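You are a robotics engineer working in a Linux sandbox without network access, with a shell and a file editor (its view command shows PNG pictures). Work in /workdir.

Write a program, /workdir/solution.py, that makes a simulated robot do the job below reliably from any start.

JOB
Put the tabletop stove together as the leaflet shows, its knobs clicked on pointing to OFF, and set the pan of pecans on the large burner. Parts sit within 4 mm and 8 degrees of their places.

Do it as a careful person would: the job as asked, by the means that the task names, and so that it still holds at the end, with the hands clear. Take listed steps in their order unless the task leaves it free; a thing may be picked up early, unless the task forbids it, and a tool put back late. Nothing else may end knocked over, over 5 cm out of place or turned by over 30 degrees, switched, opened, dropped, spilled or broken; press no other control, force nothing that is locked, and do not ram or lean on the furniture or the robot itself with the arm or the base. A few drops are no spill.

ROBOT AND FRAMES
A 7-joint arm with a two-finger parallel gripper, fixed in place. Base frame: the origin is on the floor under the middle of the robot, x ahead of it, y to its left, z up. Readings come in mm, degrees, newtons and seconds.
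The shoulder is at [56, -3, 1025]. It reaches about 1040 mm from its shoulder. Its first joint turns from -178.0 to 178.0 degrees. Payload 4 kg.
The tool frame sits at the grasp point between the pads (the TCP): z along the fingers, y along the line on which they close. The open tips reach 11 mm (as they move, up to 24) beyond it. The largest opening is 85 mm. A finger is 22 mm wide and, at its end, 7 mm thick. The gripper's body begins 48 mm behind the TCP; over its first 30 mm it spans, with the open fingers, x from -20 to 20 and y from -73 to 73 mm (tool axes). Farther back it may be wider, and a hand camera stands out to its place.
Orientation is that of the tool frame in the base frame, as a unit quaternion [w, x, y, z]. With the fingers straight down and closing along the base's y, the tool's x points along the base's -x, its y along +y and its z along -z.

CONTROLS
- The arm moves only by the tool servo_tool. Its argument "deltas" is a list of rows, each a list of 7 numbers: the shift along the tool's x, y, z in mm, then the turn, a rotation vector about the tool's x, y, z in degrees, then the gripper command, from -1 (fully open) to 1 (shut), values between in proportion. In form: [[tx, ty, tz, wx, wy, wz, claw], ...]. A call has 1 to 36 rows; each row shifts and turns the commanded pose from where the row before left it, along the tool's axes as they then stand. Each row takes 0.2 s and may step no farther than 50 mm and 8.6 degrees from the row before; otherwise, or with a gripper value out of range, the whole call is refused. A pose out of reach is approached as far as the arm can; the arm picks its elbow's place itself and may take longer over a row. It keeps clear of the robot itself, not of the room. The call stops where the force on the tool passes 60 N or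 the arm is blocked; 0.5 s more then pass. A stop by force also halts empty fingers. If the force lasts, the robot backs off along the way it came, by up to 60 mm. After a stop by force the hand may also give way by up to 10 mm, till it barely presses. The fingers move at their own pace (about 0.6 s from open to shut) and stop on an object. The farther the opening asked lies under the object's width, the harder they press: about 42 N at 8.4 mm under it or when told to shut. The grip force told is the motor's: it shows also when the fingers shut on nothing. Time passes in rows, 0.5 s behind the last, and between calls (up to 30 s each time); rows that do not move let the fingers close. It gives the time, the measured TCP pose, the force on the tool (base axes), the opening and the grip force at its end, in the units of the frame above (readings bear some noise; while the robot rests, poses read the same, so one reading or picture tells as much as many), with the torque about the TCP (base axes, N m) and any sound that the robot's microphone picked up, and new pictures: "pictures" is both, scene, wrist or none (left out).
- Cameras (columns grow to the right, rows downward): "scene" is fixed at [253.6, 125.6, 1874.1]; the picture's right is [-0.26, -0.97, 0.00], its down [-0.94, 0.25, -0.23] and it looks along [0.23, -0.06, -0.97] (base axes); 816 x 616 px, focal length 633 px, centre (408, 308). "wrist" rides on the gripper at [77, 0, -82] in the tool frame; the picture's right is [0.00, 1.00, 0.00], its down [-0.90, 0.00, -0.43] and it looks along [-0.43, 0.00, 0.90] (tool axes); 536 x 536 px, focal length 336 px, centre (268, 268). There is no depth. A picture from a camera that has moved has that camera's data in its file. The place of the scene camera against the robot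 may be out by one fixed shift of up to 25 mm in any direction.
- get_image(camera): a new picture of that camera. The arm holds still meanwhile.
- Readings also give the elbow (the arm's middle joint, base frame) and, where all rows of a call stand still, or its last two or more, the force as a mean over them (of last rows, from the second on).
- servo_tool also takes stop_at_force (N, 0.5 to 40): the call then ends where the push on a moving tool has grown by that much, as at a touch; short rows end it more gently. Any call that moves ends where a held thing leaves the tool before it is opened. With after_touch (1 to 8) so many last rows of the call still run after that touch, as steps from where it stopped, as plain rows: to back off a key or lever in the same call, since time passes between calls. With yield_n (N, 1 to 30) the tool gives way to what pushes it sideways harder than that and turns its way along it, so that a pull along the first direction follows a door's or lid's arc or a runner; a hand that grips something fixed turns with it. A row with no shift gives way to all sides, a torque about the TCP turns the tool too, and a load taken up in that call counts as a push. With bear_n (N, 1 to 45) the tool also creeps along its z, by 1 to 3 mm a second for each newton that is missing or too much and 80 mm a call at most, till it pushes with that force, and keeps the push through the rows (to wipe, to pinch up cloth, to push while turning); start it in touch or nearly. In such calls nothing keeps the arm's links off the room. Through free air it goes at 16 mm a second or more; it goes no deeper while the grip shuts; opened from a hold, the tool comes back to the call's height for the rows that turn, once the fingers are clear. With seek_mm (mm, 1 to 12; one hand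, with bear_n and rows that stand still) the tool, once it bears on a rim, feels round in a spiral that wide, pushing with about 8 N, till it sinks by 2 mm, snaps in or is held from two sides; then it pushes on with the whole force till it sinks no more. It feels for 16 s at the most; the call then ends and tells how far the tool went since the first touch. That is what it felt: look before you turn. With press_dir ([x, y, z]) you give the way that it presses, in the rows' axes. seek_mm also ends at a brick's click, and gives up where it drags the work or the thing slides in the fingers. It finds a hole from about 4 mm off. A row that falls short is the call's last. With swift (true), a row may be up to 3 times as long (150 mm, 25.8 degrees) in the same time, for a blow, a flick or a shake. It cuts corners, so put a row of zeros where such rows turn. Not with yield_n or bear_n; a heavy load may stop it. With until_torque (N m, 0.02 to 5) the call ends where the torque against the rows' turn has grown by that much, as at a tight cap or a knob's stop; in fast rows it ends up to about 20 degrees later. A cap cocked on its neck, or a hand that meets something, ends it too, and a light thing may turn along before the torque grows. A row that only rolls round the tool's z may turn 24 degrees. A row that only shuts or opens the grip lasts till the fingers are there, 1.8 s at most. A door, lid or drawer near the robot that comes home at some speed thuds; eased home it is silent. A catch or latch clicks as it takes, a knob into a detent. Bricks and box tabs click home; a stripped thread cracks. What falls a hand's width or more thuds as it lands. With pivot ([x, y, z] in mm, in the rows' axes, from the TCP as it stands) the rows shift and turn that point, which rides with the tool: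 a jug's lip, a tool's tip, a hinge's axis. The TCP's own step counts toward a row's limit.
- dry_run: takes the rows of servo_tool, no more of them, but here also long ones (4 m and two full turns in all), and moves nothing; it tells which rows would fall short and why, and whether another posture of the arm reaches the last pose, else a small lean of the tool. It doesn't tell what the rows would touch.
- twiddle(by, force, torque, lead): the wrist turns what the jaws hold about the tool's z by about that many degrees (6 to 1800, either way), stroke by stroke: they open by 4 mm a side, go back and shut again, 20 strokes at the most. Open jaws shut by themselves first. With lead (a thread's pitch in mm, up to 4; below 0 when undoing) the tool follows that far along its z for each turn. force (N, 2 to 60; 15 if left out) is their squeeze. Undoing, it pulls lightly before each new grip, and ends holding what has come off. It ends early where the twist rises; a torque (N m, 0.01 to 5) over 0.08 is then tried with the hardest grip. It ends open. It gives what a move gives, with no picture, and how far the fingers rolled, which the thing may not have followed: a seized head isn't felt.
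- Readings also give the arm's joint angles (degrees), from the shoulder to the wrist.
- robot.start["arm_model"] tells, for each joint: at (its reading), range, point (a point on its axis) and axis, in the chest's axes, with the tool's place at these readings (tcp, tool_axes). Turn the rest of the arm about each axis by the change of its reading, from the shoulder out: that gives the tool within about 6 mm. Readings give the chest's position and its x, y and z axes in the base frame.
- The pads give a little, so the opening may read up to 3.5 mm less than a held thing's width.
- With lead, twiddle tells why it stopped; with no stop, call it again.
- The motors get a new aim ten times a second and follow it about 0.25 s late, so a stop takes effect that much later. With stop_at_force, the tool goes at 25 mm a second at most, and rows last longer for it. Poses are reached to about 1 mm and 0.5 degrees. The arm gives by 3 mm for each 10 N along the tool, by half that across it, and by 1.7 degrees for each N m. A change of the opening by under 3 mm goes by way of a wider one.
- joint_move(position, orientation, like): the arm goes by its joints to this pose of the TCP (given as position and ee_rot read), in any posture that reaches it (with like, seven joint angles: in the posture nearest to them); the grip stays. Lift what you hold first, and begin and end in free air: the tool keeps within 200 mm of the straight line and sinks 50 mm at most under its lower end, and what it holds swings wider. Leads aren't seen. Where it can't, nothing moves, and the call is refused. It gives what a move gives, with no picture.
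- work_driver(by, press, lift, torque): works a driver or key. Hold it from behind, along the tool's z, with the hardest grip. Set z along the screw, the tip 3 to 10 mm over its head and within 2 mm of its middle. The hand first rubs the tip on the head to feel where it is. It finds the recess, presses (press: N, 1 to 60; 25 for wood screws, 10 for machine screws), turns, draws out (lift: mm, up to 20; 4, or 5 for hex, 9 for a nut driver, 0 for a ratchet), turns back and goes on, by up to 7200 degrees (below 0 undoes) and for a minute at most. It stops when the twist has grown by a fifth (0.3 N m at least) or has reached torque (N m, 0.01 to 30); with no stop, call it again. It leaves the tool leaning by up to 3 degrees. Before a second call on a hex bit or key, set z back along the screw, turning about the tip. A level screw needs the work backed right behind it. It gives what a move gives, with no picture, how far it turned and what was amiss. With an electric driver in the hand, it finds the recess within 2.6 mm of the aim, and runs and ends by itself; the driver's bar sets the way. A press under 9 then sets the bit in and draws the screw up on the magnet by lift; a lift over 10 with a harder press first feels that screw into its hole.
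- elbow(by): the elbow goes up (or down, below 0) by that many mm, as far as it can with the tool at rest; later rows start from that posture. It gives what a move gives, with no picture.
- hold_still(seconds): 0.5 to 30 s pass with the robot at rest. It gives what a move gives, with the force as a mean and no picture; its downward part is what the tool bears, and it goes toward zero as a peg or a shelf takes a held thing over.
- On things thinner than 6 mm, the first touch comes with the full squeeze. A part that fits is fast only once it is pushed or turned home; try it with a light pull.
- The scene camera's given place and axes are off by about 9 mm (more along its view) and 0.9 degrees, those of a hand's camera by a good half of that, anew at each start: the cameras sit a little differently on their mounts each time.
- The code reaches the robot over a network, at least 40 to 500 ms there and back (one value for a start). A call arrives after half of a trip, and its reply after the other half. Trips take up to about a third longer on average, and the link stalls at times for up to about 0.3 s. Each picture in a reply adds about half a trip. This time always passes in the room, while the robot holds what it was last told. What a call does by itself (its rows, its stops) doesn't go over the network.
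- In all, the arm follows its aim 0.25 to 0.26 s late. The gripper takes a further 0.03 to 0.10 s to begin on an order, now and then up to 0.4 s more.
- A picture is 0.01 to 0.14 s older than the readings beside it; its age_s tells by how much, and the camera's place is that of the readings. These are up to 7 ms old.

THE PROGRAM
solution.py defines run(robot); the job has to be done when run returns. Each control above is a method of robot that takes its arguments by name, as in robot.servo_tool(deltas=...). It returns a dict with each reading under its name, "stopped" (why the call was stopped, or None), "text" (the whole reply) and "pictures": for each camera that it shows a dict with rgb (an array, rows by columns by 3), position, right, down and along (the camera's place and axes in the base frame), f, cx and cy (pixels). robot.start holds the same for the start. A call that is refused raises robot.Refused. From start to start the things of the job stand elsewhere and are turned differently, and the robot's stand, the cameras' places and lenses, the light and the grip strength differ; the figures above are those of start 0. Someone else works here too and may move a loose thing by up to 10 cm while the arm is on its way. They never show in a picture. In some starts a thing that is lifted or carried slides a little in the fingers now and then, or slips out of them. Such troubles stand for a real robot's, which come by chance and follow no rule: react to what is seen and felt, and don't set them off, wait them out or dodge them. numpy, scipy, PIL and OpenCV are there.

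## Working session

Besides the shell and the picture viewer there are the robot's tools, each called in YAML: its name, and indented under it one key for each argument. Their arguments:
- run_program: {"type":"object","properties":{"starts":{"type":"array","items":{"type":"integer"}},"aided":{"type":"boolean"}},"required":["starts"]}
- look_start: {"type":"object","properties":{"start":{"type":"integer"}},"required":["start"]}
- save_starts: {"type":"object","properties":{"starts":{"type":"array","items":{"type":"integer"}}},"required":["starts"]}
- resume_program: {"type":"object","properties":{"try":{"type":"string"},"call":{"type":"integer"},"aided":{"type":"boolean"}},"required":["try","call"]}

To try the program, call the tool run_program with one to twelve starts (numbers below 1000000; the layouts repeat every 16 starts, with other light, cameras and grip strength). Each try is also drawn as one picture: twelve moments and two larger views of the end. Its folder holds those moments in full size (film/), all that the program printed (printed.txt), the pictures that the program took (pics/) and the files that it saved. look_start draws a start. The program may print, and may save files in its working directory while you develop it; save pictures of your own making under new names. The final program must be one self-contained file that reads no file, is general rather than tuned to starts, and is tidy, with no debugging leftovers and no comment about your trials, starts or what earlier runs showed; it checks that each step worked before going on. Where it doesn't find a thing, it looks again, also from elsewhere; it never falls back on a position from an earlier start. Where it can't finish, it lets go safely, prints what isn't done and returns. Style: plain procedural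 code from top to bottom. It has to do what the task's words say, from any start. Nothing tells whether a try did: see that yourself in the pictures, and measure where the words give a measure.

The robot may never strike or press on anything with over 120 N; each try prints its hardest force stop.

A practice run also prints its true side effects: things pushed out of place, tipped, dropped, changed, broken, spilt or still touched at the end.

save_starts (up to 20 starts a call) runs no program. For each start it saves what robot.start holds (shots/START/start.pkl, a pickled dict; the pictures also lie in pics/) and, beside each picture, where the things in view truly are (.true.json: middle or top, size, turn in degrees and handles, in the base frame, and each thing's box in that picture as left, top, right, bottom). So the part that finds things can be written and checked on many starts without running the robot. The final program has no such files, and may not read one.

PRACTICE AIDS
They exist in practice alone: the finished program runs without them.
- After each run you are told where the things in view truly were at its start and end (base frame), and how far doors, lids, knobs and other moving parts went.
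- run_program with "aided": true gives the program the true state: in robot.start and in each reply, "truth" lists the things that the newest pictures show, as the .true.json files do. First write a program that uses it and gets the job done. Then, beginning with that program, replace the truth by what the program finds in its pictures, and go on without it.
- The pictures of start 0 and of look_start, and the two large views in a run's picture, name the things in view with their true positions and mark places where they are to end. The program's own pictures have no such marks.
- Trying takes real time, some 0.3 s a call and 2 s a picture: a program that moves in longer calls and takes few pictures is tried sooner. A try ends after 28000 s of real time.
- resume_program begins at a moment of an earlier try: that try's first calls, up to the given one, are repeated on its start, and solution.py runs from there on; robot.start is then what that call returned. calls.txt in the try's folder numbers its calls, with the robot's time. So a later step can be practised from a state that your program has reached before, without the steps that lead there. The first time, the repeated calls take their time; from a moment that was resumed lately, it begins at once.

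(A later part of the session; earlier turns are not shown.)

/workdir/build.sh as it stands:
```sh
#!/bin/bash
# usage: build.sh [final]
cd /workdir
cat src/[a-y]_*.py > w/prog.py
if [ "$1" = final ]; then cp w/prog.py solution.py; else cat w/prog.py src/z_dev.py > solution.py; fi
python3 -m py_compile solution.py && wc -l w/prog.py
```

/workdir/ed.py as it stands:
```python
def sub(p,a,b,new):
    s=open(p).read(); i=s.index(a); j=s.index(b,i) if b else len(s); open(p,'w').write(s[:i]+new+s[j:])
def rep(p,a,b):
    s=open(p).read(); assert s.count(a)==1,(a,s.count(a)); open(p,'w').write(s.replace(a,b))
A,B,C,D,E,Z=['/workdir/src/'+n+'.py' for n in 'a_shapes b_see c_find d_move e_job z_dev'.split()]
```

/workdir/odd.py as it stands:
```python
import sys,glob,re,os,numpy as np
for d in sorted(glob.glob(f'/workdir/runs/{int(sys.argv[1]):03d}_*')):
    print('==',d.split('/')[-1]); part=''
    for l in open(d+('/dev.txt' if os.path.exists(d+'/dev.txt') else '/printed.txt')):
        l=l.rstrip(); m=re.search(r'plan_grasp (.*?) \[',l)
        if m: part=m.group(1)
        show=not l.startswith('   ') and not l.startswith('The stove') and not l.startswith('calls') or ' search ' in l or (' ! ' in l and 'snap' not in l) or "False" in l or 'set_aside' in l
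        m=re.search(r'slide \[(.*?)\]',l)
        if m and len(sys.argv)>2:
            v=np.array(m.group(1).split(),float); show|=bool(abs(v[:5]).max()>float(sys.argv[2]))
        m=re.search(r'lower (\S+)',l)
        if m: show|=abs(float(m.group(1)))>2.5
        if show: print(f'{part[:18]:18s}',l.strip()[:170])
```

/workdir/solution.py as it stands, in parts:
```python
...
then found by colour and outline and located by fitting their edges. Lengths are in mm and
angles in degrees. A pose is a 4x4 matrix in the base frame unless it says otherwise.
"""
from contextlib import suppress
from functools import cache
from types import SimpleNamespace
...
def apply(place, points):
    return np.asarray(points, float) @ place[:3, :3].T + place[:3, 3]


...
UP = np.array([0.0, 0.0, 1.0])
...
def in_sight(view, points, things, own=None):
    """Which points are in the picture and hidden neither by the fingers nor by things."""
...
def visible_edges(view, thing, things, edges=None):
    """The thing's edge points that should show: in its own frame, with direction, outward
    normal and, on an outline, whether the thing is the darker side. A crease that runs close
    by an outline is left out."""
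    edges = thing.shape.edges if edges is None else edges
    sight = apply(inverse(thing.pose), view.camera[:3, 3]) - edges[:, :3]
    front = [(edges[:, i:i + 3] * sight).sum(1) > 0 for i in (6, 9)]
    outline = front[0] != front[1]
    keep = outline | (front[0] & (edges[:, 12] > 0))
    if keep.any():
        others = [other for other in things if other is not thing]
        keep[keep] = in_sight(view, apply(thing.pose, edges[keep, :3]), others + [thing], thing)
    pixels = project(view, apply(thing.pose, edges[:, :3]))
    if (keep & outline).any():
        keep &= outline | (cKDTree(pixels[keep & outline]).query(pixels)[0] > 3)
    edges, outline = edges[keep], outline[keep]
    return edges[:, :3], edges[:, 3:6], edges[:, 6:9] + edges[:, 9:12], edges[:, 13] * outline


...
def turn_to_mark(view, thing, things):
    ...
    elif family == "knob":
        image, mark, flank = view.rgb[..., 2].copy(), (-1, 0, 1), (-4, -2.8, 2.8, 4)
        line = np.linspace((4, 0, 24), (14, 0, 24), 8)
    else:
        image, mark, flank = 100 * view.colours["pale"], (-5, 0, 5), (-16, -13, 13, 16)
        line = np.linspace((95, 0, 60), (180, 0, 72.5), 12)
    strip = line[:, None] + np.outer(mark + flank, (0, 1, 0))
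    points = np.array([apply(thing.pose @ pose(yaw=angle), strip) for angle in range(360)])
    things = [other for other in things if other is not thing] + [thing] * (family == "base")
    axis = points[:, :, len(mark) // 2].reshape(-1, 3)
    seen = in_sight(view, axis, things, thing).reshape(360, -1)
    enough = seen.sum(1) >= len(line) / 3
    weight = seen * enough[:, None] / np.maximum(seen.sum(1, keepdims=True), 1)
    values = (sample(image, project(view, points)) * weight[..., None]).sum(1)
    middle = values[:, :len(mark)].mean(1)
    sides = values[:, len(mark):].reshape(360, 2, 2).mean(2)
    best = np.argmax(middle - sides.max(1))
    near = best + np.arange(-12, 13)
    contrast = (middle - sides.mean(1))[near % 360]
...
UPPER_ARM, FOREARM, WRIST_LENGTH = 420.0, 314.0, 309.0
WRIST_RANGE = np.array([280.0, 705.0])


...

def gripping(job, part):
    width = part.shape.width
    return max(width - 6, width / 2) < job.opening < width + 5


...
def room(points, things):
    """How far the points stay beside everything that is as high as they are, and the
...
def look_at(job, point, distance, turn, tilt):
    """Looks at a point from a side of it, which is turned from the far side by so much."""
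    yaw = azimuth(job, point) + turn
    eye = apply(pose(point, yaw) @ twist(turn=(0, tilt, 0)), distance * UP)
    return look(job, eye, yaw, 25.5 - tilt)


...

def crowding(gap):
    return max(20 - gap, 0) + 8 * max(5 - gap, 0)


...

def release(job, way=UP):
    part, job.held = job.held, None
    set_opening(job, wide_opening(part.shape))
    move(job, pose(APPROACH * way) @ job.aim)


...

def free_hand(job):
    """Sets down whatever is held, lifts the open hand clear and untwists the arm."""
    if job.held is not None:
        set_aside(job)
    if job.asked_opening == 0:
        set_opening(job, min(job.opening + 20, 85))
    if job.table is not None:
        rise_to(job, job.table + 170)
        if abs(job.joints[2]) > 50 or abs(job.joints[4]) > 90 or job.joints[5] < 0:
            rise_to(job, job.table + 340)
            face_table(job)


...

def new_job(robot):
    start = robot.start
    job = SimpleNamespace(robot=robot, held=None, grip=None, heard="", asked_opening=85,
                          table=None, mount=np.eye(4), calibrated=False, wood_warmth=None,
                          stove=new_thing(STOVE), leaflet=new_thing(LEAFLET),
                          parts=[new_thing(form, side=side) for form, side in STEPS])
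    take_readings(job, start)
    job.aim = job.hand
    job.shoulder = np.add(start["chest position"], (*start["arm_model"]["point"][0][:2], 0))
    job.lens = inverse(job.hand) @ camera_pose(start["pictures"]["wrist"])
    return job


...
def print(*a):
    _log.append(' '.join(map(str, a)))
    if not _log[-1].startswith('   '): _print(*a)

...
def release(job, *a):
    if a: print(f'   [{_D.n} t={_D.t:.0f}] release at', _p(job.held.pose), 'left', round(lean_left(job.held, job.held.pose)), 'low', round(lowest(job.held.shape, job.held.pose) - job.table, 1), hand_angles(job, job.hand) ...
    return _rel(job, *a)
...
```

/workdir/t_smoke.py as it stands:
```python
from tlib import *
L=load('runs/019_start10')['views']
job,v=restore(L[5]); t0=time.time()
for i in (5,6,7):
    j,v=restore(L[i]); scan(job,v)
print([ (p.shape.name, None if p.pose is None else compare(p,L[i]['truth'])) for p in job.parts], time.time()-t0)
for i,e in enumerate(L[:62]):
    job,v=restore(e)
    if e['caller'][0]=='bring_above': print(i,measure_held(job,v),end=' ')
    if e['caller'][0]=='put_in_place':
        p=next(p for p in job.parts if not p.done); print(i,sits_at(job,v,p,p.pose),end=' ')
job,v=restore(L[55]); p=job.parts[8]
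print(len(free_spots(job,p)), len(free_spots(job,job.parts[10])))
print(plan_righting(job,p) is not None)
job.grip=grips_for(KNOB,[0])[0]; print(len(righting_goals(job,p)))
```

run_program:
  starts: [273,274,275,277,278,279,280,281,283,284,285,286]

```text
start 273: the program ran to its end; ended at 686 s after 271 calls; force stops 0; side effects: none; picture: runs/030_start273/film.png
truly, at the start (base frame, mm): tabletop stove middle [513.0, -67.0, 787.0], turned -89.0 degrees; large burner base middle [521.0, 201.0, 753.0], turned -101.0 degrees; large flame ring middle [503.0, 400.0, 749.0], turned 149.0 degrees; large burner cap middle [436.0, 306.0, 747.0], turned -100.0 degrees; burner grate middle [726.0, 252.0, 769.0], turned -78.0 degrees; small burner base middle [448.0, -347.0, 753.0], turned -92.0 degrees; small flame ring middle [403.0, -517.0, 749.0], turned 147.0 degrees; small burner cap middle [538.0, -342.0, 747.0], turned -81.0 degrees; burner grate middle [560.0, -510.0, 769.0], turned 30.0 degrees; pecan pan middle [789.0, -164.0, 781.0], turned -90.0 degrees; stove knob middle [432.0, 219.0, 752.0], turned -172.0 degrees; stove knob middle [611.0, -348.0, 752.0], turned -112.0 degrees
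truly, at the end (base frame, mm): tabletop stove middle [513.0, -67.0, 787.0], turned -89.0 degrees; burner grate middle [553.0, 33.0, 835.0], turned -179.0 degrees; small burner base middle [555.0, -167.0, 819.0], turned -89.0 degrees; small flame ring middle [554.0, -167.0, 835.0], turned 163.0 degrees; small burner cap middle [554.0, -167.0, 845.0], turned -50.0 degrees; burner grate middle [553.0, -167.0, 835.0], turned 1.0 degrees; pecan pan middle [577.0, 83.0, 905.0], turned 64.0 degrees; stove knob middle [415.0, 31.0, 821.0], turned -90.0 degrees; stove knob middle [417.0, -169.0, 821.0], turned -89.0 degrees
Again: the small burner base is not between the fingers.
Again: the large flame ring has slipped out of the fingers.
The stove is together and the pan stands on the large burner.
calls 271 views 91 sim time 685.7 cpu 102

start 274: the program ran to its end; ended at 573 s after 229 calls; force stops 0; side effects: none; picture: runs/030_start274/film.png
truly, at the start (base frame, mm): tabletop stove middle [422.0, 22.0, 787.0], turned 83.0 degrees; large burner base middle [364.0, 309.0, 753.0], turned -97.0 degrees; large flame ring middle [456.0, 510.0, 749.0], turned -139.0 degrees; large burner cap middle [277.0, 407.0, 747.0], turned 100.0 degrees; burner grate middle [620.0, 377.0, 769.0], turned -16.0 degrees; small burner base middle [405.0, -263.0, 753.0], turned -92.0 degrees; small flame ring middle [355.0, -447.0, 749.0], turned -98.0 degrees; small burner cap middle [424.0, -361.0, 747.0], turned -85.0 degrees; burner grate middle [581.0, -355.0, 769.0], turned -8.0 degrees; pecan pan middle [708.0, -74.0, 781.0], turned -97.0 degrees; stove knob middle [479.0, 427.0, 752.0], turned 48.0 degrees; stove knob middle [292.0, -267.0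, 752.0], turned -68.0 degrees
truly, at the end (base frame, mm): tabletop stove middle [422.0, 22.0, 787.0], turned 83.0 degrees; burner grate middle [396.0, 127.0, 835.0], turned -8.0 degrees; small burner base middle [396.0, 126.0, 819.0], turned 82.0 degrees; small flame ring middle [396.0, 126.0, 835.0], turned -31.0 degrees; small burner cap middle [396.0, 126.0, 845.0], turned -18.0 degrees; burner grate middle [370.0, -72.0, 835.0], turned -7.0 degrees; pecan pan middle [339.0, -119.0, 905.0], turned -125.0 degrees; stove knob middle [531.0, 108.0, 821.0], turned 84.0 degrees; stove knob middle [505.0, -90.0, 821.0], turned 83.0 degrees
The stove is together and the pan stands on the large burner.
calls 229 views 75 sim time 572.4 cpu 74

start 275: the program ran to its end; ended at 607 s after 234 calls; force stops 0; side effects: none; picture: runs/030_start275/film.png
truly, at the start (base frame, mm): tabletop stove middle [516.0, -132.0, 787.0], turned -90.0 degrees; large burner base middle [437.0, 146.0, 753.0], turned -42.0 degrees; large flame ring middle [508.0, 327.0, 749.0], turned -138.0 degrees; large burner cap middle [406.0, 288.0, 747.0], turned -30.0 degrees; burner grate middle [713.0, 233.0, 769.0], turned 77.0 degrees; small burner base middle [488.0, -397.0, 753.0], turned -79.0 degrees; small flame ring middle [434.0, -544.0, 749.0], turned 115.0 degrees; small burner cap middle [510.0, -487.0, 747.0], turned -103.0 degrees; burner grate middle [683.0, -494.0, 769.0], turned 149.0 degrees; pecan pan middle [838.0, -240.0, 781.0], turned 28.0 degrees; stove knob middle [567.0, 131.0, 752.0], turned -170.0 degrees; stove knob middle [404.0, -410.0, 752.0], turned -55.0 degrees
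truly, at the end (base frame, mm): tabletop stove middle [516.0, -132.0, 787.0], turned -90.0 degrees; burner grate middle [556.0, -32.0, 835.0], turned 0.0 degrees; small burner base middle [556.0, -232.0, 819.0], turned -94.0 degrees; small flame ring middle [556.0, -232.0, 835.0], turned 159.0 degrees; small burner cap middle [555.0, -232.0, 845.0], turned -88.0 degrees; burner grate middle [557.0, -232.0, 835.0], turned -180.0 degrees; pecan pan middle [585.0, 19.0, 905.0], turned 60.0 degrees; stove knob middle [419.0, -32.0, 821.0], turned -91.0 degrees; stove knob middle [419.0, -232.0, 821.0], turned -91.0 degrees
The stove is together and the pan stands on the large burner.
calls 234 views 75 sim time 606.6 cpu 74

start 277: the program ran to its end; ended at 668 s after 249 calls; force stops 0; side effects: none; picture: runs/030_start277/film.png
truly, at the start (base frame, mm): tabletop stove middle [464.0, -125.0, 787.0], turned -89.0 degrees; large burner base middle [464.0, 145.0, 753.0], turned 81.0 degrees; large flame ring middle [371.0, 295.0, 749.0], turned 178.0 degrees; large burner cap middle [475.0, 298.0, 747.0], turned -41.0 degrees; burner grate middle [647.0, 240.0, 769.0], turned 69.0 degrees; small burner base middle [424.0, -418.0, 753.0], turned -82.0 degrees; small flame ring middle [439.0, -511.0, 749.0], turned 43.0 degrees; small burner cap middle [538.0, -473.0, 747.0], turned -135.0 degrees; burner grate middle [714.0, -483.0, 769.0], turned -79.0 degrees; pecan pan middle [787.0, -176.0, 781.0], turned 17.0 degrees; stove knob middle [377.0, 130.0, 752.0], turned -93.0 degrees; stove knob middle [344.0, -560.0, 752.0], turned 172.0 degrees
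truly, at the end (base frame, mm): tabletop stove middle [464.0, -125.0, 787.0], turned -89.0 degrees; burner grate middle [504.0, -25.0, 835.0], turned 1.0 degrees; small burner base middle [505.0, -224.0, 819.0], turned -90.0 degrees; small flame ring middle [505.0, -224.0, 835.0], turned 78.0 degrees; small burner cap middle [505.0, -225.0, 845.0], turned -120.0 degrees; burner grate middle [505.0, -225.0, 835.0], turned 0.0 degrees; pecan pan middle [527.0, 26.0, 905.0], turned 63.0 degrees; stove knob middle [366.0, -26.0, 821.0], turned -90.0 degrees; stove knob middle [368.0, -226.0, 821.0], turned -89.0 degrees
Again: the small flame ring is not between the fingers.
The stove is together and the pan stands on the large burner.
calls 249 views 83 sim time 667.8 cpu 85

start 278: the program ran to its end; ended at 776 s after 290 calls; force stops 0; side effects: none; picture: runs/030_start278/film.png
truly, at the start (base frame, mm): tabletop stove middle [486.0, -115.0, 787.0], turned -90.0 degrees; large burner base middle [443.0, 156.0, 753.0], turned -95.0 degrees; large flame ring middle [446.0, 340.0, 749.0], turned 125.0 degrees; large burner cap middle [423.0, 244.0, 747.0], turned -99.0 degrees; burner grate middle [607.0, 215.0, 769.0], turned -173.0 degrees; small burner base middle [472.0, -447.0, 753.0], turned -70.0 degrees; small flame ring middle [482.0, -550.0, 749.0], turned 76.0 degrees; small burner cap middle [348.0, -432.0, 747.0], turned -69.0 degrees; burner grate middle [642.0, -570.0, 769.0], turned 76.0 degrees; pecan pan middle [792.0, -197.0, 781.0], turned -1.0 degrees; stove knob middle [333.0, 192.0, 752.0], turned -1.0 degrees; stove knob middle [366.0, -593.0, 752.0], turned 69.0 degrees
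truly, at the end (base frame, mm): tabletop stove middle [486.0, -115.0, 787.0], turned -90.0 degrees; burner grate middle [526.0, -15.0, 835.0], turned -180.0 degrees; small burner base middle [527.0, -215.0, 819.0], turned -90.0 degrees; small flame ring middle [526.0, -215.0, 835.0], turned 106.0 degrees; small burner cap middle [526.0, -214.0, 845.0], turned -38.0 degrees; burner grate middle [528.0, -215.0, 835.0], turned 90.0 degrees; pecan pan middle [550.0, 38.0, 905.0], turned 64.0 degrees; stove knob middle [389.0, -16.0, 821.0], turned -90.0 degrees; stove knob middle [390.0, -216.0, 821.0], turned -90.0 degrees
Again: the large burner base is not between the fingers.
Again: the grate has slipped out of the fingers.
The stove is together and the pan stands on the large burner.
calls 290 views 101 sim time 775.4 cpu 150

start 279: the program ran to its end; ended at 554 s after 231 calls; force stops 0; side effects: none; picture: runs/030_start279/film.png
truly, at the start (base frame, mm): tabletop stove middle [469.0, -37.0, 787.0], turned -92.0 degrees; large burner base middle [447.0, 246.0, 753.0], turned -2.0 degrees; large flame ring middle [471.0, 419.0, 749.0], turned -139.0 degrees; large burner cap middle [379.0, 366.0, 747.0], turned -102.0 degrees; burner grate middle [641.0, 387.0, 769.0], turned -144.0 degrees; small burner base middle [445.0, -302.0, 753.0], turned -94.0 degrees; small flame ring middle [427.0, -419.0, 749.0], turned -12.0 degrees; small burner cap middle [335.0, -439.0, 747.0], turned -15.0 degrees; burner grate middle [623.0, -421.0, 769.0], turned 172.0 degrees; pecan pan middle [799.0, -128.0, 781.0], turned -47.0 degrees; stove knob middle [346.0, 241.0, 752.0], turned 28.0 degrees; stove knob middle [362.0, -312.0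, 752.0], turned 45.0 degrees
truly, at the end (base frame, mm): tabletop stove middle [469.0, -37.0, 787.0], turned -92.0 degrees; burner grate middle [513.0, 62.0, 835.0], turned -92.0 degrees; small burner base middle [505.0, -139.0, 819.0], turned -94.0 degrees; small flame ring middle [505.0, -138.0, 835.0], turned 27.0 degrees; small burner cap middle [505.0, -138.0, 845.0], turned 28.0 degrees; burner grate middle [506.0, -139.0, 835.0], turned -92.0 degrees; pecan pan middle [545.0, 109.0, 905.0], turned 57.0 degrees; stove knob middle [376.0, 67.0, 821.0], turned -92.0 degrees; stove knob middle [369.0, -133.0, 821.0], turned -92.0 degrees
The stove is together and the pan stands on the large burner.
calls 231 views 75 sim time 554.3 cpu 79

start 280: the program ran to its end; ended at 774 s after 274 calls; force stops 0; side effects: none; picture: runs/030_start280/film.png
truly, at the start (base frame, mm): tabletop stove middle [430.0, 75.0, 787.0], turned -90.0 degrees; large burner base middle [408.0, 412.0, 753.0], turned -2.0 degrees; large flame ring middle [408.0, 528.0, 749.0], turned 17.0 degrees; large burner cap middle [289.0, 475.0, 747.0], turned -171.0 degrees; burner grate middle [555.0, 448.0, 769.0], turned -7.0 degrees; small burner base middle [429.0, -202.0, 753.0], turned -31.0 degrees; small flame ring middle [300.0, -204.0, 749.0], turned 25.0 degrees; small burner cap middle [423.0, -444.0, 747.0], turned 99.0 degrees; burner grate middle [618.0, -362.0, 769.0], turned -102.0 degrees; pecan pan middle [732.0, -25.0, 781.0], turned -13.0 degrees; stove knob middle [298.0, 319.0, 752.0], turned 61.0 degrees; stove knob middle [527.0, -194.0, 752.0], turned 69.0 degrees
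truly, at the end (base frame, mm): tabletop stove middle [430.0, 75.0, 787.0], turned -90.0 degrees; large burner base middle [470.0, 175.0, 819.0], turned -90.0 degrees; burner grate middle [471.0, 175.0, 835.0], turned 0.0 degrees; small burner base middle [470.0, -25.0, 819.0], turned -90.0 degrees; small flame ring middle [470.0, -25.0, 835.0], turned 28.0 degrees; small burner cap middle [470.0, -24.0, 845.0], turned 144.0 degrees; burner grate middle [471.0, -24.0, 835.0], turned -90.0 degrees; pecan pan middle [501.0, 225.0, 905.0], turned 59.0 degrees; stove knob middle [333.0, 175.0, 821.0], turned -90.0 degrees; stove knob middle [333.0, -25.0, 821.0], turned -91.0 degrees
Again: the small flame ring has slipped out of the fingers.
The stove is together and the pan stands on the large burner.
calls 274 views 89 sim time 773.6 cpu 100

start 281: the program ran to its end; ended at 584 s after 231 calls; force stops 0; side effects: none; picture: runs/030_start281/film.png
truly, at the start (base frame, mm): tabletop stove middle [427.0, -82.0, 787.0], turned -88.0 degrees; large burner base middle [434.0, 218.0, 753.0], turned -87.0 degrees; large flame ring middle [456.0, 364.0, 749.0], turned -180.0 degrees; large burner cap middle [368.0, 323.0, 747.0], turned 155.0 degrees; burner grate middle [612.0, 353.0, 769.0], turned -159.0 degrees; small burner base middle [447.0, -365.0, 753.0], turned 170.0 degrees; small flame ring middle [452.0, -489.0, 749.0], turned 157.0 degrees; small burner cap middle [289.0, -427.0, 747.0], turned 31.0 degrees; burner grate middle [630.0, -443.0, 769.0], turned -107.0 degrees; pecan pan middle [703.0, -148.0, 781.0], turned -98.0 degrees; stove knob middle [286.0, 254.0, 752.0], turned 96.0 degrees; stove knob middle [285.0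, -551.0, 752.0], turned 60.0 degrees
truly, at the end (base frame, mm): tabletop stove middle [427.0, -82.0, 787.0], turned -88.0 degrees; burner grate middle [463.0, 19.0, 835.0], turned -177.0 degrees; small burner base middle [471.0, -180.0, 819.0], turned -88.0 degrees; small flame ring middle [470.0, -180.0, 835.0], turned -156.0 degrees; small burner cap middle [471.0, -179.0, 845.0], turned 63.0 degrees; burner grate middle [470.0, -181.0, 835.0], turned 3.0 degrees; pecan pan middle [489.0, 70.0, 905.0], turned 63.0 degrees; stove knob middle [325.0, 14.0, 821.0], turned -87.0 degrees; stove knob middle [334.0, -186.0, 821.0], turned -88.0 degrees
The stove is together and the pan stands on the large burner.
calls 231 views 75 sim time 583.7 cpu 75

start 283: the program ran to its end; ended at 557 s after 227 calls; force stops 0; side effects: none; picture: runs/030_start283/film.png
truly, at the start (base frame, mm): tabletop stove middle [425.0, -17.0, 787.0], turned -89.0 degrees; large burner base middle [413.0, 278.0, 753.0], turned -116.0 degrees; large flame ring middle [382.0, 417.0, 749.0], turned -26.0 degrees; large burner cap middle [286.0, 391.0, 747.0], turned 176.0 degrees; burner grate middle [591.0, 407.0, 769.0], turned 67.0 degrees; small burner base middle [346.0, -335.0, 753.0], turned 97.0 degrees; small flame ring middle [476.0, -447.0, 749.0], turned -46.0 degrees; small burner cap middle [522.0, -298.0, 747.0], turned -116.0 degrees; burner grate middle [686.0, -388.0, 769.0], turned -83.0 degrees; pecan pan middle [704.0, -137.0, 781.0], turned -69.0 degrees; stove knob middle [305.0, 271.0, 752.0], turned -113.0 degrees; stove knob middle [367.0, -454.0, 752.0], turned -54.0 degrees
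truly, at the end (base frame, mm): tabletop stove middle [425.0, -17.0, 787.0], turned -89.0 degrees; burner grate middle [462.0, 85.0, 835.0], turned 1.0 degrees; small burner base middle [468.0, -116.0, 819.0], turned -88.0 degrees; small flame ring middle [467.0, -116.0, 835.0], turned -15.0 degrees; small burner cap middle [467.0, -116.0, 845.0], turned -84.0 degrees; burner grate middle [467.0, -115.0, 835.0], turned -89.0 degrees; pecan pan middle [489.0, 135.0, 905.0], turned 61.0 degrees; stove knob middle [326.0, 81.0, 821.0], turned -89.0 degrees; stove knob middle [330.0, -119.0, 821.0], turned -88.0 degrees
The stove is together and the pan stands on the large burner.
calls 227 views 75 sim time 557.2 cpu 73

start 284: the program ran to its end; ended at 670 s after 260 calls; force stops 0; side effects: none; picture: runs/030_start284/film.png
truly, at the start (base frame, mm): tabletop stove middle [416.0, -65.0, 787.0], turned -90.0 degrees; large burner base middle [411.0, 226.0, 753.0], turned -98.0 degrees; large flame ring middle [397.0, 362.0, 749.0], turned 15.0 degrees; large burner cap middle [288.0, 322.0, 747.0], turned 163.0 degrees; burner grate middle [567.0, 305.0, 769.0], turned -174.0 degrees; small burner base middle [408.0, -384.0, 753.0], turned -3.0 degrees; small flame ring middle [380.0, -472.0, 749.0], turned -96.0 degrees; small burner cap middle [332.0, -551.0, 747.0], turned -163.0 degrees; burner grate middle [577.0, -465.0, 769.0], turned 40.0 degrees; pecan pan middle [675.0, -168.0, 781.0], turned 88.0 degrees; stove knob middle [271.0, 191.0, 752.0], turned 83.0 degrees; stove knob middle [300.0, -373.0, 752.0], turned -76.0 degrees
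truly, at the end (base frame, mm): tabletop stove middle [416.0, -65.0, 787.0], turned -90.0 degrees; burner grate middle [456.0, 35.0, 835.0], turned -179.0 degrees; small burner base middle [457.0, -164.0, 819.0], turned -90.0 degrees; small flame ring middle [458.0, -164.0, 835.0], turned -50.0 degrees; small burner cap middle [458.0, -164.0, 845.0], turned -118.0 degrees; burner grate middle [458.0, -164.0, 835.0], turned 0.0 degrees; pecan pan middle [482.0, 86.0, 905.0], turned 62.0 degrees; stove knob middle [320.0, -166.0, 821.0], turned -89.0 degrees; stove knob middle [318.0, 34.0, 821.0], turned -89.0 degrees
Again: the large burner cap is not between the fingers.
The stove is together and the pan stands on the large burner.
calls 260 views 90 sim time 669.8 cpu 92

start 285: the program ran to its end; ended at 655 s after 269 calls; force stops 0; side effects: none; picture: runs/030_start285/film.png
truly, at the start (base frame, mm): tabletop stove middle [580.0, -25.0, 787.0], turned -90.0 degrees; large burner base middle [558.0, 278.0, 753.0], turned -95.0 degrees; large flame ring middle [573.0, 378.0, 749.0], turned -10.0 degrees; large burner cap middle [453.0, 273.0, 747.0], turned -97.0 degrees; burner grate middle [714.0, 297.0, 769.0], turned -82.0 degrees; small burner base middle [596.0, -326.0, 753.0], turned -131.0 degrees; small flame ring middle [552.0, -423.0, 749.0], turned 13.0 degrees; small burner cap middle [451.0, -338.0, 747.0], turned -38.0 degrees; burner grate middle [795.0, -364.0, 769.0], turned 167.0 degrees; pecan pan middle [898.0, -146.0, 781.0], turned -18.0 degrees; stove knob middle [486.0, 379.0, 752.0], turned -166.0 degrees; stove knob middle [470.0, -267.0, 752.0], turned -77.0 degrees
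truly, at the end (base frame, mm): tabletop stove middle [580.0, -25.0, 787.0], turned -90.0 degrees; burner grate middle [620.0, 75.0, 835.0], turned 180.0 degrees; small burner base middle [619.0, -125.0, 819.0], turned -90.0 degrees; small flame ring middle [620.0, -125.0, 835.0], turned 43.0 degrees; small burner cap middle [619.0, -125.0, 845.0], turned 6.0 degrees; burner grate middle [621.0, -125.0, 835.0], turned 90.0 degrees; pecan pan middle [648.0, 125.0, 905.0], turned 61.0 degrees; stove knob middle [483.0, 75.0, 821.0], turned -92.0 degrees; stove knob middle [483.0, -125.0, 821.0], turned -91.0 degrees
Again: the knob has slipped out of the fingers.
The stove is together and the pan stands on the large burner.
calls 269 views 88 sim time 655.1 cpu 88

start 286: the program ran to its end; ended at 775 s after 284 calls; force stops 0; side effects: none; picture: runs/030_start286/film.png
truly, at the start (base frame, mm): tabletop stove middle [480.0, 25.0, 787.0], turned -90.0 degrees; large burner base middle [438.0, 302.0, 753.0], turned -85.0 degrees; large flame ring middle [461.0, 507.0, 749.0], turned -14.0 degrees; large burner cap middle [327.0, 482.0, 747.0], turned 160.0 degrees; burner grate middle [639.0, 383.0, 769.0], turned 163.0 degrees; small burner base middle [511.0, -267.0, 753.0], turned -177.0 degrees; small flame ring middle [425.0, -414.0, 749.0], turned -3.0 degrees; small burner cap middle [542.0, -463.0, 747.0], turned -100.0 degrees; burner grate middle [675.0, -302.0, 769.0], turned 19.0 degrees; pecan pan middle [743.0, -55.0, 781.0], turned -89.0 degrees; stove knob middle [460.0, 428.0, 752.0], turned -116.0 degrees; stove knob middle [357.0, -426.0, 752.0], turned 15.0 degrees; stove leaflet middle [854.0, 328.0, 873.0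], turned -89.0 degrees
truly, at the end (base frame, mm): tabletop stove middle [480.0, 25.0, 787.0], turned -90.0 degrees; burner grate middle [520.0, 124.0, 835.0], turned 180.0 degrees; small burner base middle [521.0, -75.0, 819.0], turned -90.0 degrees; small flame ring middle [521.0, -75.0, 835.0], turned 52.0 degrees; small burner cap middle [521.0, -75.0, 845.0], turned -72.0 degrees; burner grate middle [521.0, -76.0, 835.0], turned 0.0 degrees; pecan pan middle [549.0, 175.0, 905.0], turned 59.0 degrees; stove knob middle [383.0, 125.0, 821.0], turned -90.0 degrees; stove knob middle [383.0, -75.0, 821.0], turned -90.0 degrees
Again: the small burner base is not between the fingers.
Again: the small flame ring has slipped out of the fingers.
The stove is together and the pan stands on the large burner.
calls 284 views 99 sim time 774.2 cpu 128
```

```bash
cd /workdir && python3 odd.py 30 5 | cut -c1-170 | grep -v Again; grep -n 'small burner base' runs/030_start275/dev.txt | head -4 | cut -c1-200; grep -A4 'plan_grasp small burner base' runs/030_start275/dev.txt | cut -c1-200; grep -A32 'grate has slipped' runs/030_start278/dev.txt | grep -v stands_at | cut -c1-190 | head -20
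```

```text
== 030_start273
small burner base  [44 t=133 v17] stands_at False sc 0.05 small burner base
large flame ring   [83 t=241] ! stopped in row 10: the held thing left the tool; the commanded pose is now the measured one None [503.5, 401.1, 858.5] 0.0 [1.2, -0.6, 1.1
== 030_start274
== 030_start275
== 030_start277
small flame ring   [82 t=235 v29] stands_at False sc 0.01 small flame ring
== 030_start278
large burner base  [25 t=86 v11] stands_at False sc 0.05 large burner base
grate              [179 t=457] ! stopped in row 12: the held thing left the tool; the commanded pose is now the measured one None [612.0, -352.1, 930.8] 0.0 [1.4, 0.4, 0.
grate              [200 t=523 v71] search grate [ 571.4 -387.7  740.5] h0.0 l0.0
grate              [220 t=614 v79] measure_held True sc 0.88 slide [-3.5 -4.7 -5.2 -2.7  4.  -1.9] op 49.1
grate              [224 t=621 v80] measure_held True sc 0.87 slide [-3.9 -3.8 -5.4 -2.5  4.2 -1.7] op 49.1
pan                [283 t=764 v97] lower 4.3 True off [-0.9 -1.   4.3 -0.5 -0.3  0. ]
== 030_start279
== 030_start280
small flame ring   [85 t=247] ! stopped in row 11: the held thing left the tool; the commanded pose is now the measured one thud [383.7, -113.6, 891.0] 0.0 [-0.5, -0.1, -
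small flame ring   [108 t=328 v36] set_aside done
== 030_start281
== 030_start283
== 030_start284
large burner cap   [101 t=266 v35] stands_at False sc 0.44 large burner cap
knob               [221 t=575 v77] search knob [273.  191.8 740.3] h0.0 l0.0
== 030_start285
large burner cap   [106 t=271 v36] measure_held True sc 0.81 slide [-0.   0.7 -5.3  0.3 -0.3  0.3] op 59.4
large burner cap   [109 t=275 v37] measure_held True sc 0.76 slide [-0.2  0.8 -5.4  0.3 -0.2  0.3] op 59.4
grate              [166 t=412 v55] measure_held True sc 0.81 slide [ 4.  -3.  -6.7 -0.7 -4.4  1.3] op 49.1
grate              [170 t=419 v56] measure_held True sc 0.85 slide [ 3.2 -2.8 -8.2 -0.7 -4.6  1.3] op 49.1
knob               [187 t=466] ! stopped in row 17: the held thing left the tool; the commanded pose is now the measured one thud [482.6, 113.0, 882.3] 0.1 [1.1, -1.4, -0
== 030_start286
                   [30 t=124 v14] search pan [743.    2.9 740.1] h0.0 l0.0
small burner base  [58 t=196 v24] stands_at False sc 0.02 small burner base
small flame ring   [116 t=351] ! stopped in row 11: the held thing left the tool; the commanded pose is now the measured one None [428.1, -415.5, 875.4] 0.0 [-0.3, -0.9, 
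11:      small burner base [ 488.8 -396.5  740.3] h0.0 l0.0 0.00
31:   [39 t=123 v15] plan_grasp small burner base [ 488.7 -396.9  740.3] h-168.7 l0.0 pick [104.1   0.    0. ] room 18 strain 3 | place [74.9  0.   0. ] room 5 strain 2
32:   [44 t=139 v17] stands_at True sc 0.81 small burner base
35:   [54 t=162 v19] sits_at True sc 0.93 [-0.1  0.8 -0.8  0.2 -0.2 -0. ] small burner base
   [39 t=123 v15] plan_grasp small burner base [ 488.7 -396.9  740.3] h-168.7 l0.0 pick [104.1   0.    0. ] room 18 strain 3 | place [74.9  0.   0. ] room 5 strain 2
   [44 t=139 v17] stands_at True sc 0.81 small burner base
   [49 t=150 v18] measure_held True sc 0.82 slide [-0.1  0.4 -2.7  0.8 -0.7 -0. ] op 43.9
   [51 t=157 v18] lower -0.3 True off [-0.9  0.3 -0.3  0.2  0.1  0.1] 
   [54 t=162 v19] sits_at True sc 0.93 [-0.1  0.8 -0.8  0.2 -0.2 -0. ] small burner base
Again: the grate has slipped out of the fingers.
   [182 t=463 v62] stove_near sc 0.85 [ 485.4 -115.2  806.5] h0.5 l0.0
   [182 t=463 v62] review [ 485.5 -115.3  806.5] h0.5 l0.0 [1, 1, 1, 1, 1, 1, 1, 0, 0, 0, 0]
   [200 t=523 v71] search grate [ 571.4 -387.7  740.5] h0.0 l0.0
   [202 t=531 v72] likely_places [(3.4, [598.0, -400.0, 769.0]), (2.1, [532.0, -445.0, 769.0]), (1.7, [553.0, -343.0, 769.0])]
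   [208 t=568 v75] best_lie grate spot [ 598.  -400.3  769.5] -> [ 577.1 -387.8  775. ] h45.0 l26.7 sc 0.82 hits 638
   [210 t=592 v76] plan_grasp grate [ 577.4 -387.5  775. ] h45.0 l26.7 pick [-3.2  3.3 -0. ] room 100 strain 3 | place [30.8 30.  -0. ] room 100 strain 10
   [220 t=614 v79] measure_held True sc 0.88 slide [-3.5 -4.7 -5.2 -2.7  4.  -1.9] op 49.1
   [224 t=621 v80] measure_held True sc 0.87 slide [-3.9 -3.8 -5.4 -2.5  4.2 -1.7] op 49.1
   [226 t=627 v80] lower -0.4 True off [ 0.5  0.6 -0.4  0.  -0.1 -0.1] 
   [229 t=631 v81] sits_at True sc 0.86 [ 0.3 -0.1 -0.5 -0.1  0.  -0.2] grate
   [231 t=636 v82] stove_near sc 0.87 [ 485.3 -115.3  806.5] h0.5 l0.0
   [231 t=636 v82] review [ 485.5 -115.3  806.5] h0.5 l0.0 [1, 1, 1, 1, 1, 1, 1, 1, 0, 0, 0]
   [233 t=642 v83] plan_grasp knob [332.2 191.8 740.5] h89.0 l0.0 pick [43.8 -0.   0. ] room 74 strain 4 | place [-6.7  0.  -0. ] room 16 strain 0
   [243 t=663 v86] measure_held True sc 0.69 slide [-1.2  0.3  0.9 -0.1  0.4  0.2] op 37.2
   [245 t=670] ! stopped in row 19: the force on the tool changed by as much as was asked; the commanded pose now lies on the row's line, as far along as the tool got snap [389.2, -16.0, 835
   [245 t=670 v86] lower -0.5 True off [ 0.6  0.5 -0.5  0.1 -0.2 -0.3] snap
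   [248 t=674 v87] sits_at True sc 0.89 [1.  0.4 1.5 0.5 0.7 0.3] knob
   [250 t=678 v88] stove_near sc 0.86 [ 485.3 -115.   806.5] h0.5 l0.0
   [250 t=678 v88] review [ 485.5 -115.3  806.5] h0.5 l0.0 [1, 1, 1, 1, 1, 1, 1, 1, 1, 0, 0]
```

```bash
cd /workdir && python3 - <<'E'
from ed import *
rep(D,"WRIST_RANGE = np.array([280.0, 705.0])\n","WRIST_RANGE = (280.0, 705.0)\nCAMERA_TILT = 25.5\n")
rep(D,"25.5 - tilt","CAMERA_TILT - tilt")
rep(E,'''def new_job(robot):
''','''def new_job(robot):
    """hand, aim: the measured and the commanded pose of the tool; lens: the camera's given pose
    on it; mount: the correction to that; table: the height of the table's top."""
''')
rep(E,'''def free_hand(job):''','''def free_hand(job):''')
rep(D,'''def gripping(job, part):
''','''def gripping(job, part):
    """Whether the opening tells that the fingers have the part between them."""
''')
rep(D,'''def crowding(gap):
''','''def crowding(gap):
    """The cost of having only so much room."""
''')
rep(E,'''def release(job, way=UP):
''','''def release(job, way=UP):
    """Lets the part go and draws the hand away."""
''')
s=open(B).read(); open(B,'w').write('\n\n'+s.lstrip('\n'))
rep(A,'''angles in degrees. A pose is a 4x4 matrix in the base frame unless it says otherwise.
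''','''angles in degrees. A pose is a 4x4 matrix in the base frame unless it says otherwise.

The leaflet's order is: burner bases (notch over the pin), flame rings, caps, grates, knobs, pan.
''')
E
./build.sh final; awk 'length>100{print FILENAME":"FNR}' solution.py; grep -n -i -E 'truth|debug|trial|open\(|pickle|start [0-9]|layout' solution.py; python3 - <<'E'
import ast,re
src=open('/workdir/solution.py').read(); t=ast.parse(src)
names=[n.name for n in t.body if isinstance(n,(ast.FunctionDef,ast.ClassDef))]
for n in t.body:
    if isinstance(n,ast.Assign):
        names+=[x.id for tg in n.targets for x in ast.walk(tg) if isinstance(x,ast.Name)]
    if isinstance(n,(ast.Import,ast.ImportFrom)): names+=[a.asname or a.name for a in n.names]
used=[x.id for x in ast.walk(t) if isinstance(x,ast.Name) and isinstance(x.ctx,ast.Load)]
print('unused',[n for n in names if n not in used])
print('dups',[n for n in set(names) if names.count(n)>1])
for f in t.body:
    if isinstance(f,ast.FunctionDef):
        st={x.id for x in ast.walk(f) if isinstance(x,ast.Name) and isinstance(x.ctx,ast.Store)}|{a.arg for a in f.args.args}
        ld={x.id for x in ast.walk(f) if isinstance(x,ast.Name) and isinstance(x.ctx,ast.Load)}
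        if st-ld-{'_'}: print(f.name,'unused locals',st-ld-{'_'})
        if st&set(names): print(f.name,'shadows',st&set(names))
E
timeout 500 python3 t_smoke.py 2>&1 | tail -3 | cut -c1-200
```

```text
1640 w/prog.py
unused ['run']
dups []
visible_edges shadows {'others'}
edge_match unused locals {'score'}
11 True 12 True 16 True 17 True 28 True 29 True 33 True 34 True 38 True 39 True 43 True 44 True 48 True 49 True 53 True 54 True 58 True 59 True 60 True 24 24
True
18576
```

```bash
cd /workdir && python3 - <<'E'
from ed import *
rep(B,'''        others = [other for other in things if other is not thing]
        keep[keep] = in_sight(view, apply(thing.pose, edges[keep, :3]), others + [thing], thing)
''','''        things = [other for other in things if other is not thing] + [thing]
        keep[keep] = in_sight(view, apply(thing.pose, edges[keep, :3]), things, thing)
''')
E
./build.sh final; timeout 500 python3 t_smoke.py 2>&1 | tail -3 | cut -c1-200; md5sum solution.py; tail -32 solution.py
```

```text
1640 w/prog.py
11 True 12 True 16 True 17 True 28 True 29 True 33 True 34 True 38 True 39 True 43 True 44 True 48 True 49 True 53 True 54 True 58 True 59 True 60 True 24 24
True
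18576
6dce24fa5b029a204c74505be74e7579  solution.py
                return
            part.tries += 1
            if part.tries > 12:
                raise Stuck(f"the {part.shape.name} could not be put in its place")
            put_in_place(job, part)
        except (Mishap, job.robot.Refused) as mishap:
            print(f"Again: {mishap}.")
    raise Stuck("too much went wrong")


def let_go(job):
    """Leaves the hand empty and clear; if there is no free spot, sets things down where it is."""
    try:
        free_hand(job)
    except (Stuck, Mishap):
        if job.held is not None:
            feel(job, raised(job.aim, job.table - 10 - job.held.pose[2, 3]), 7, 4)
            release(job)


def run(robot):
    job = new_job(robot)
    try:
        face_table(job)
        survey(job)
        assemble(job)
        print("The stove is together and the pan stands on the large burner.")
    except (Stuck, Mishap, robot.Refused) as trouble:
        print(f"Stopped: {trouble}.")
        with suppress(Mishap, robot.Refused):
            let_go(job)
        print("Not in place:", ", ".join(part.shape.name for part in job.parts if not part.done))
```

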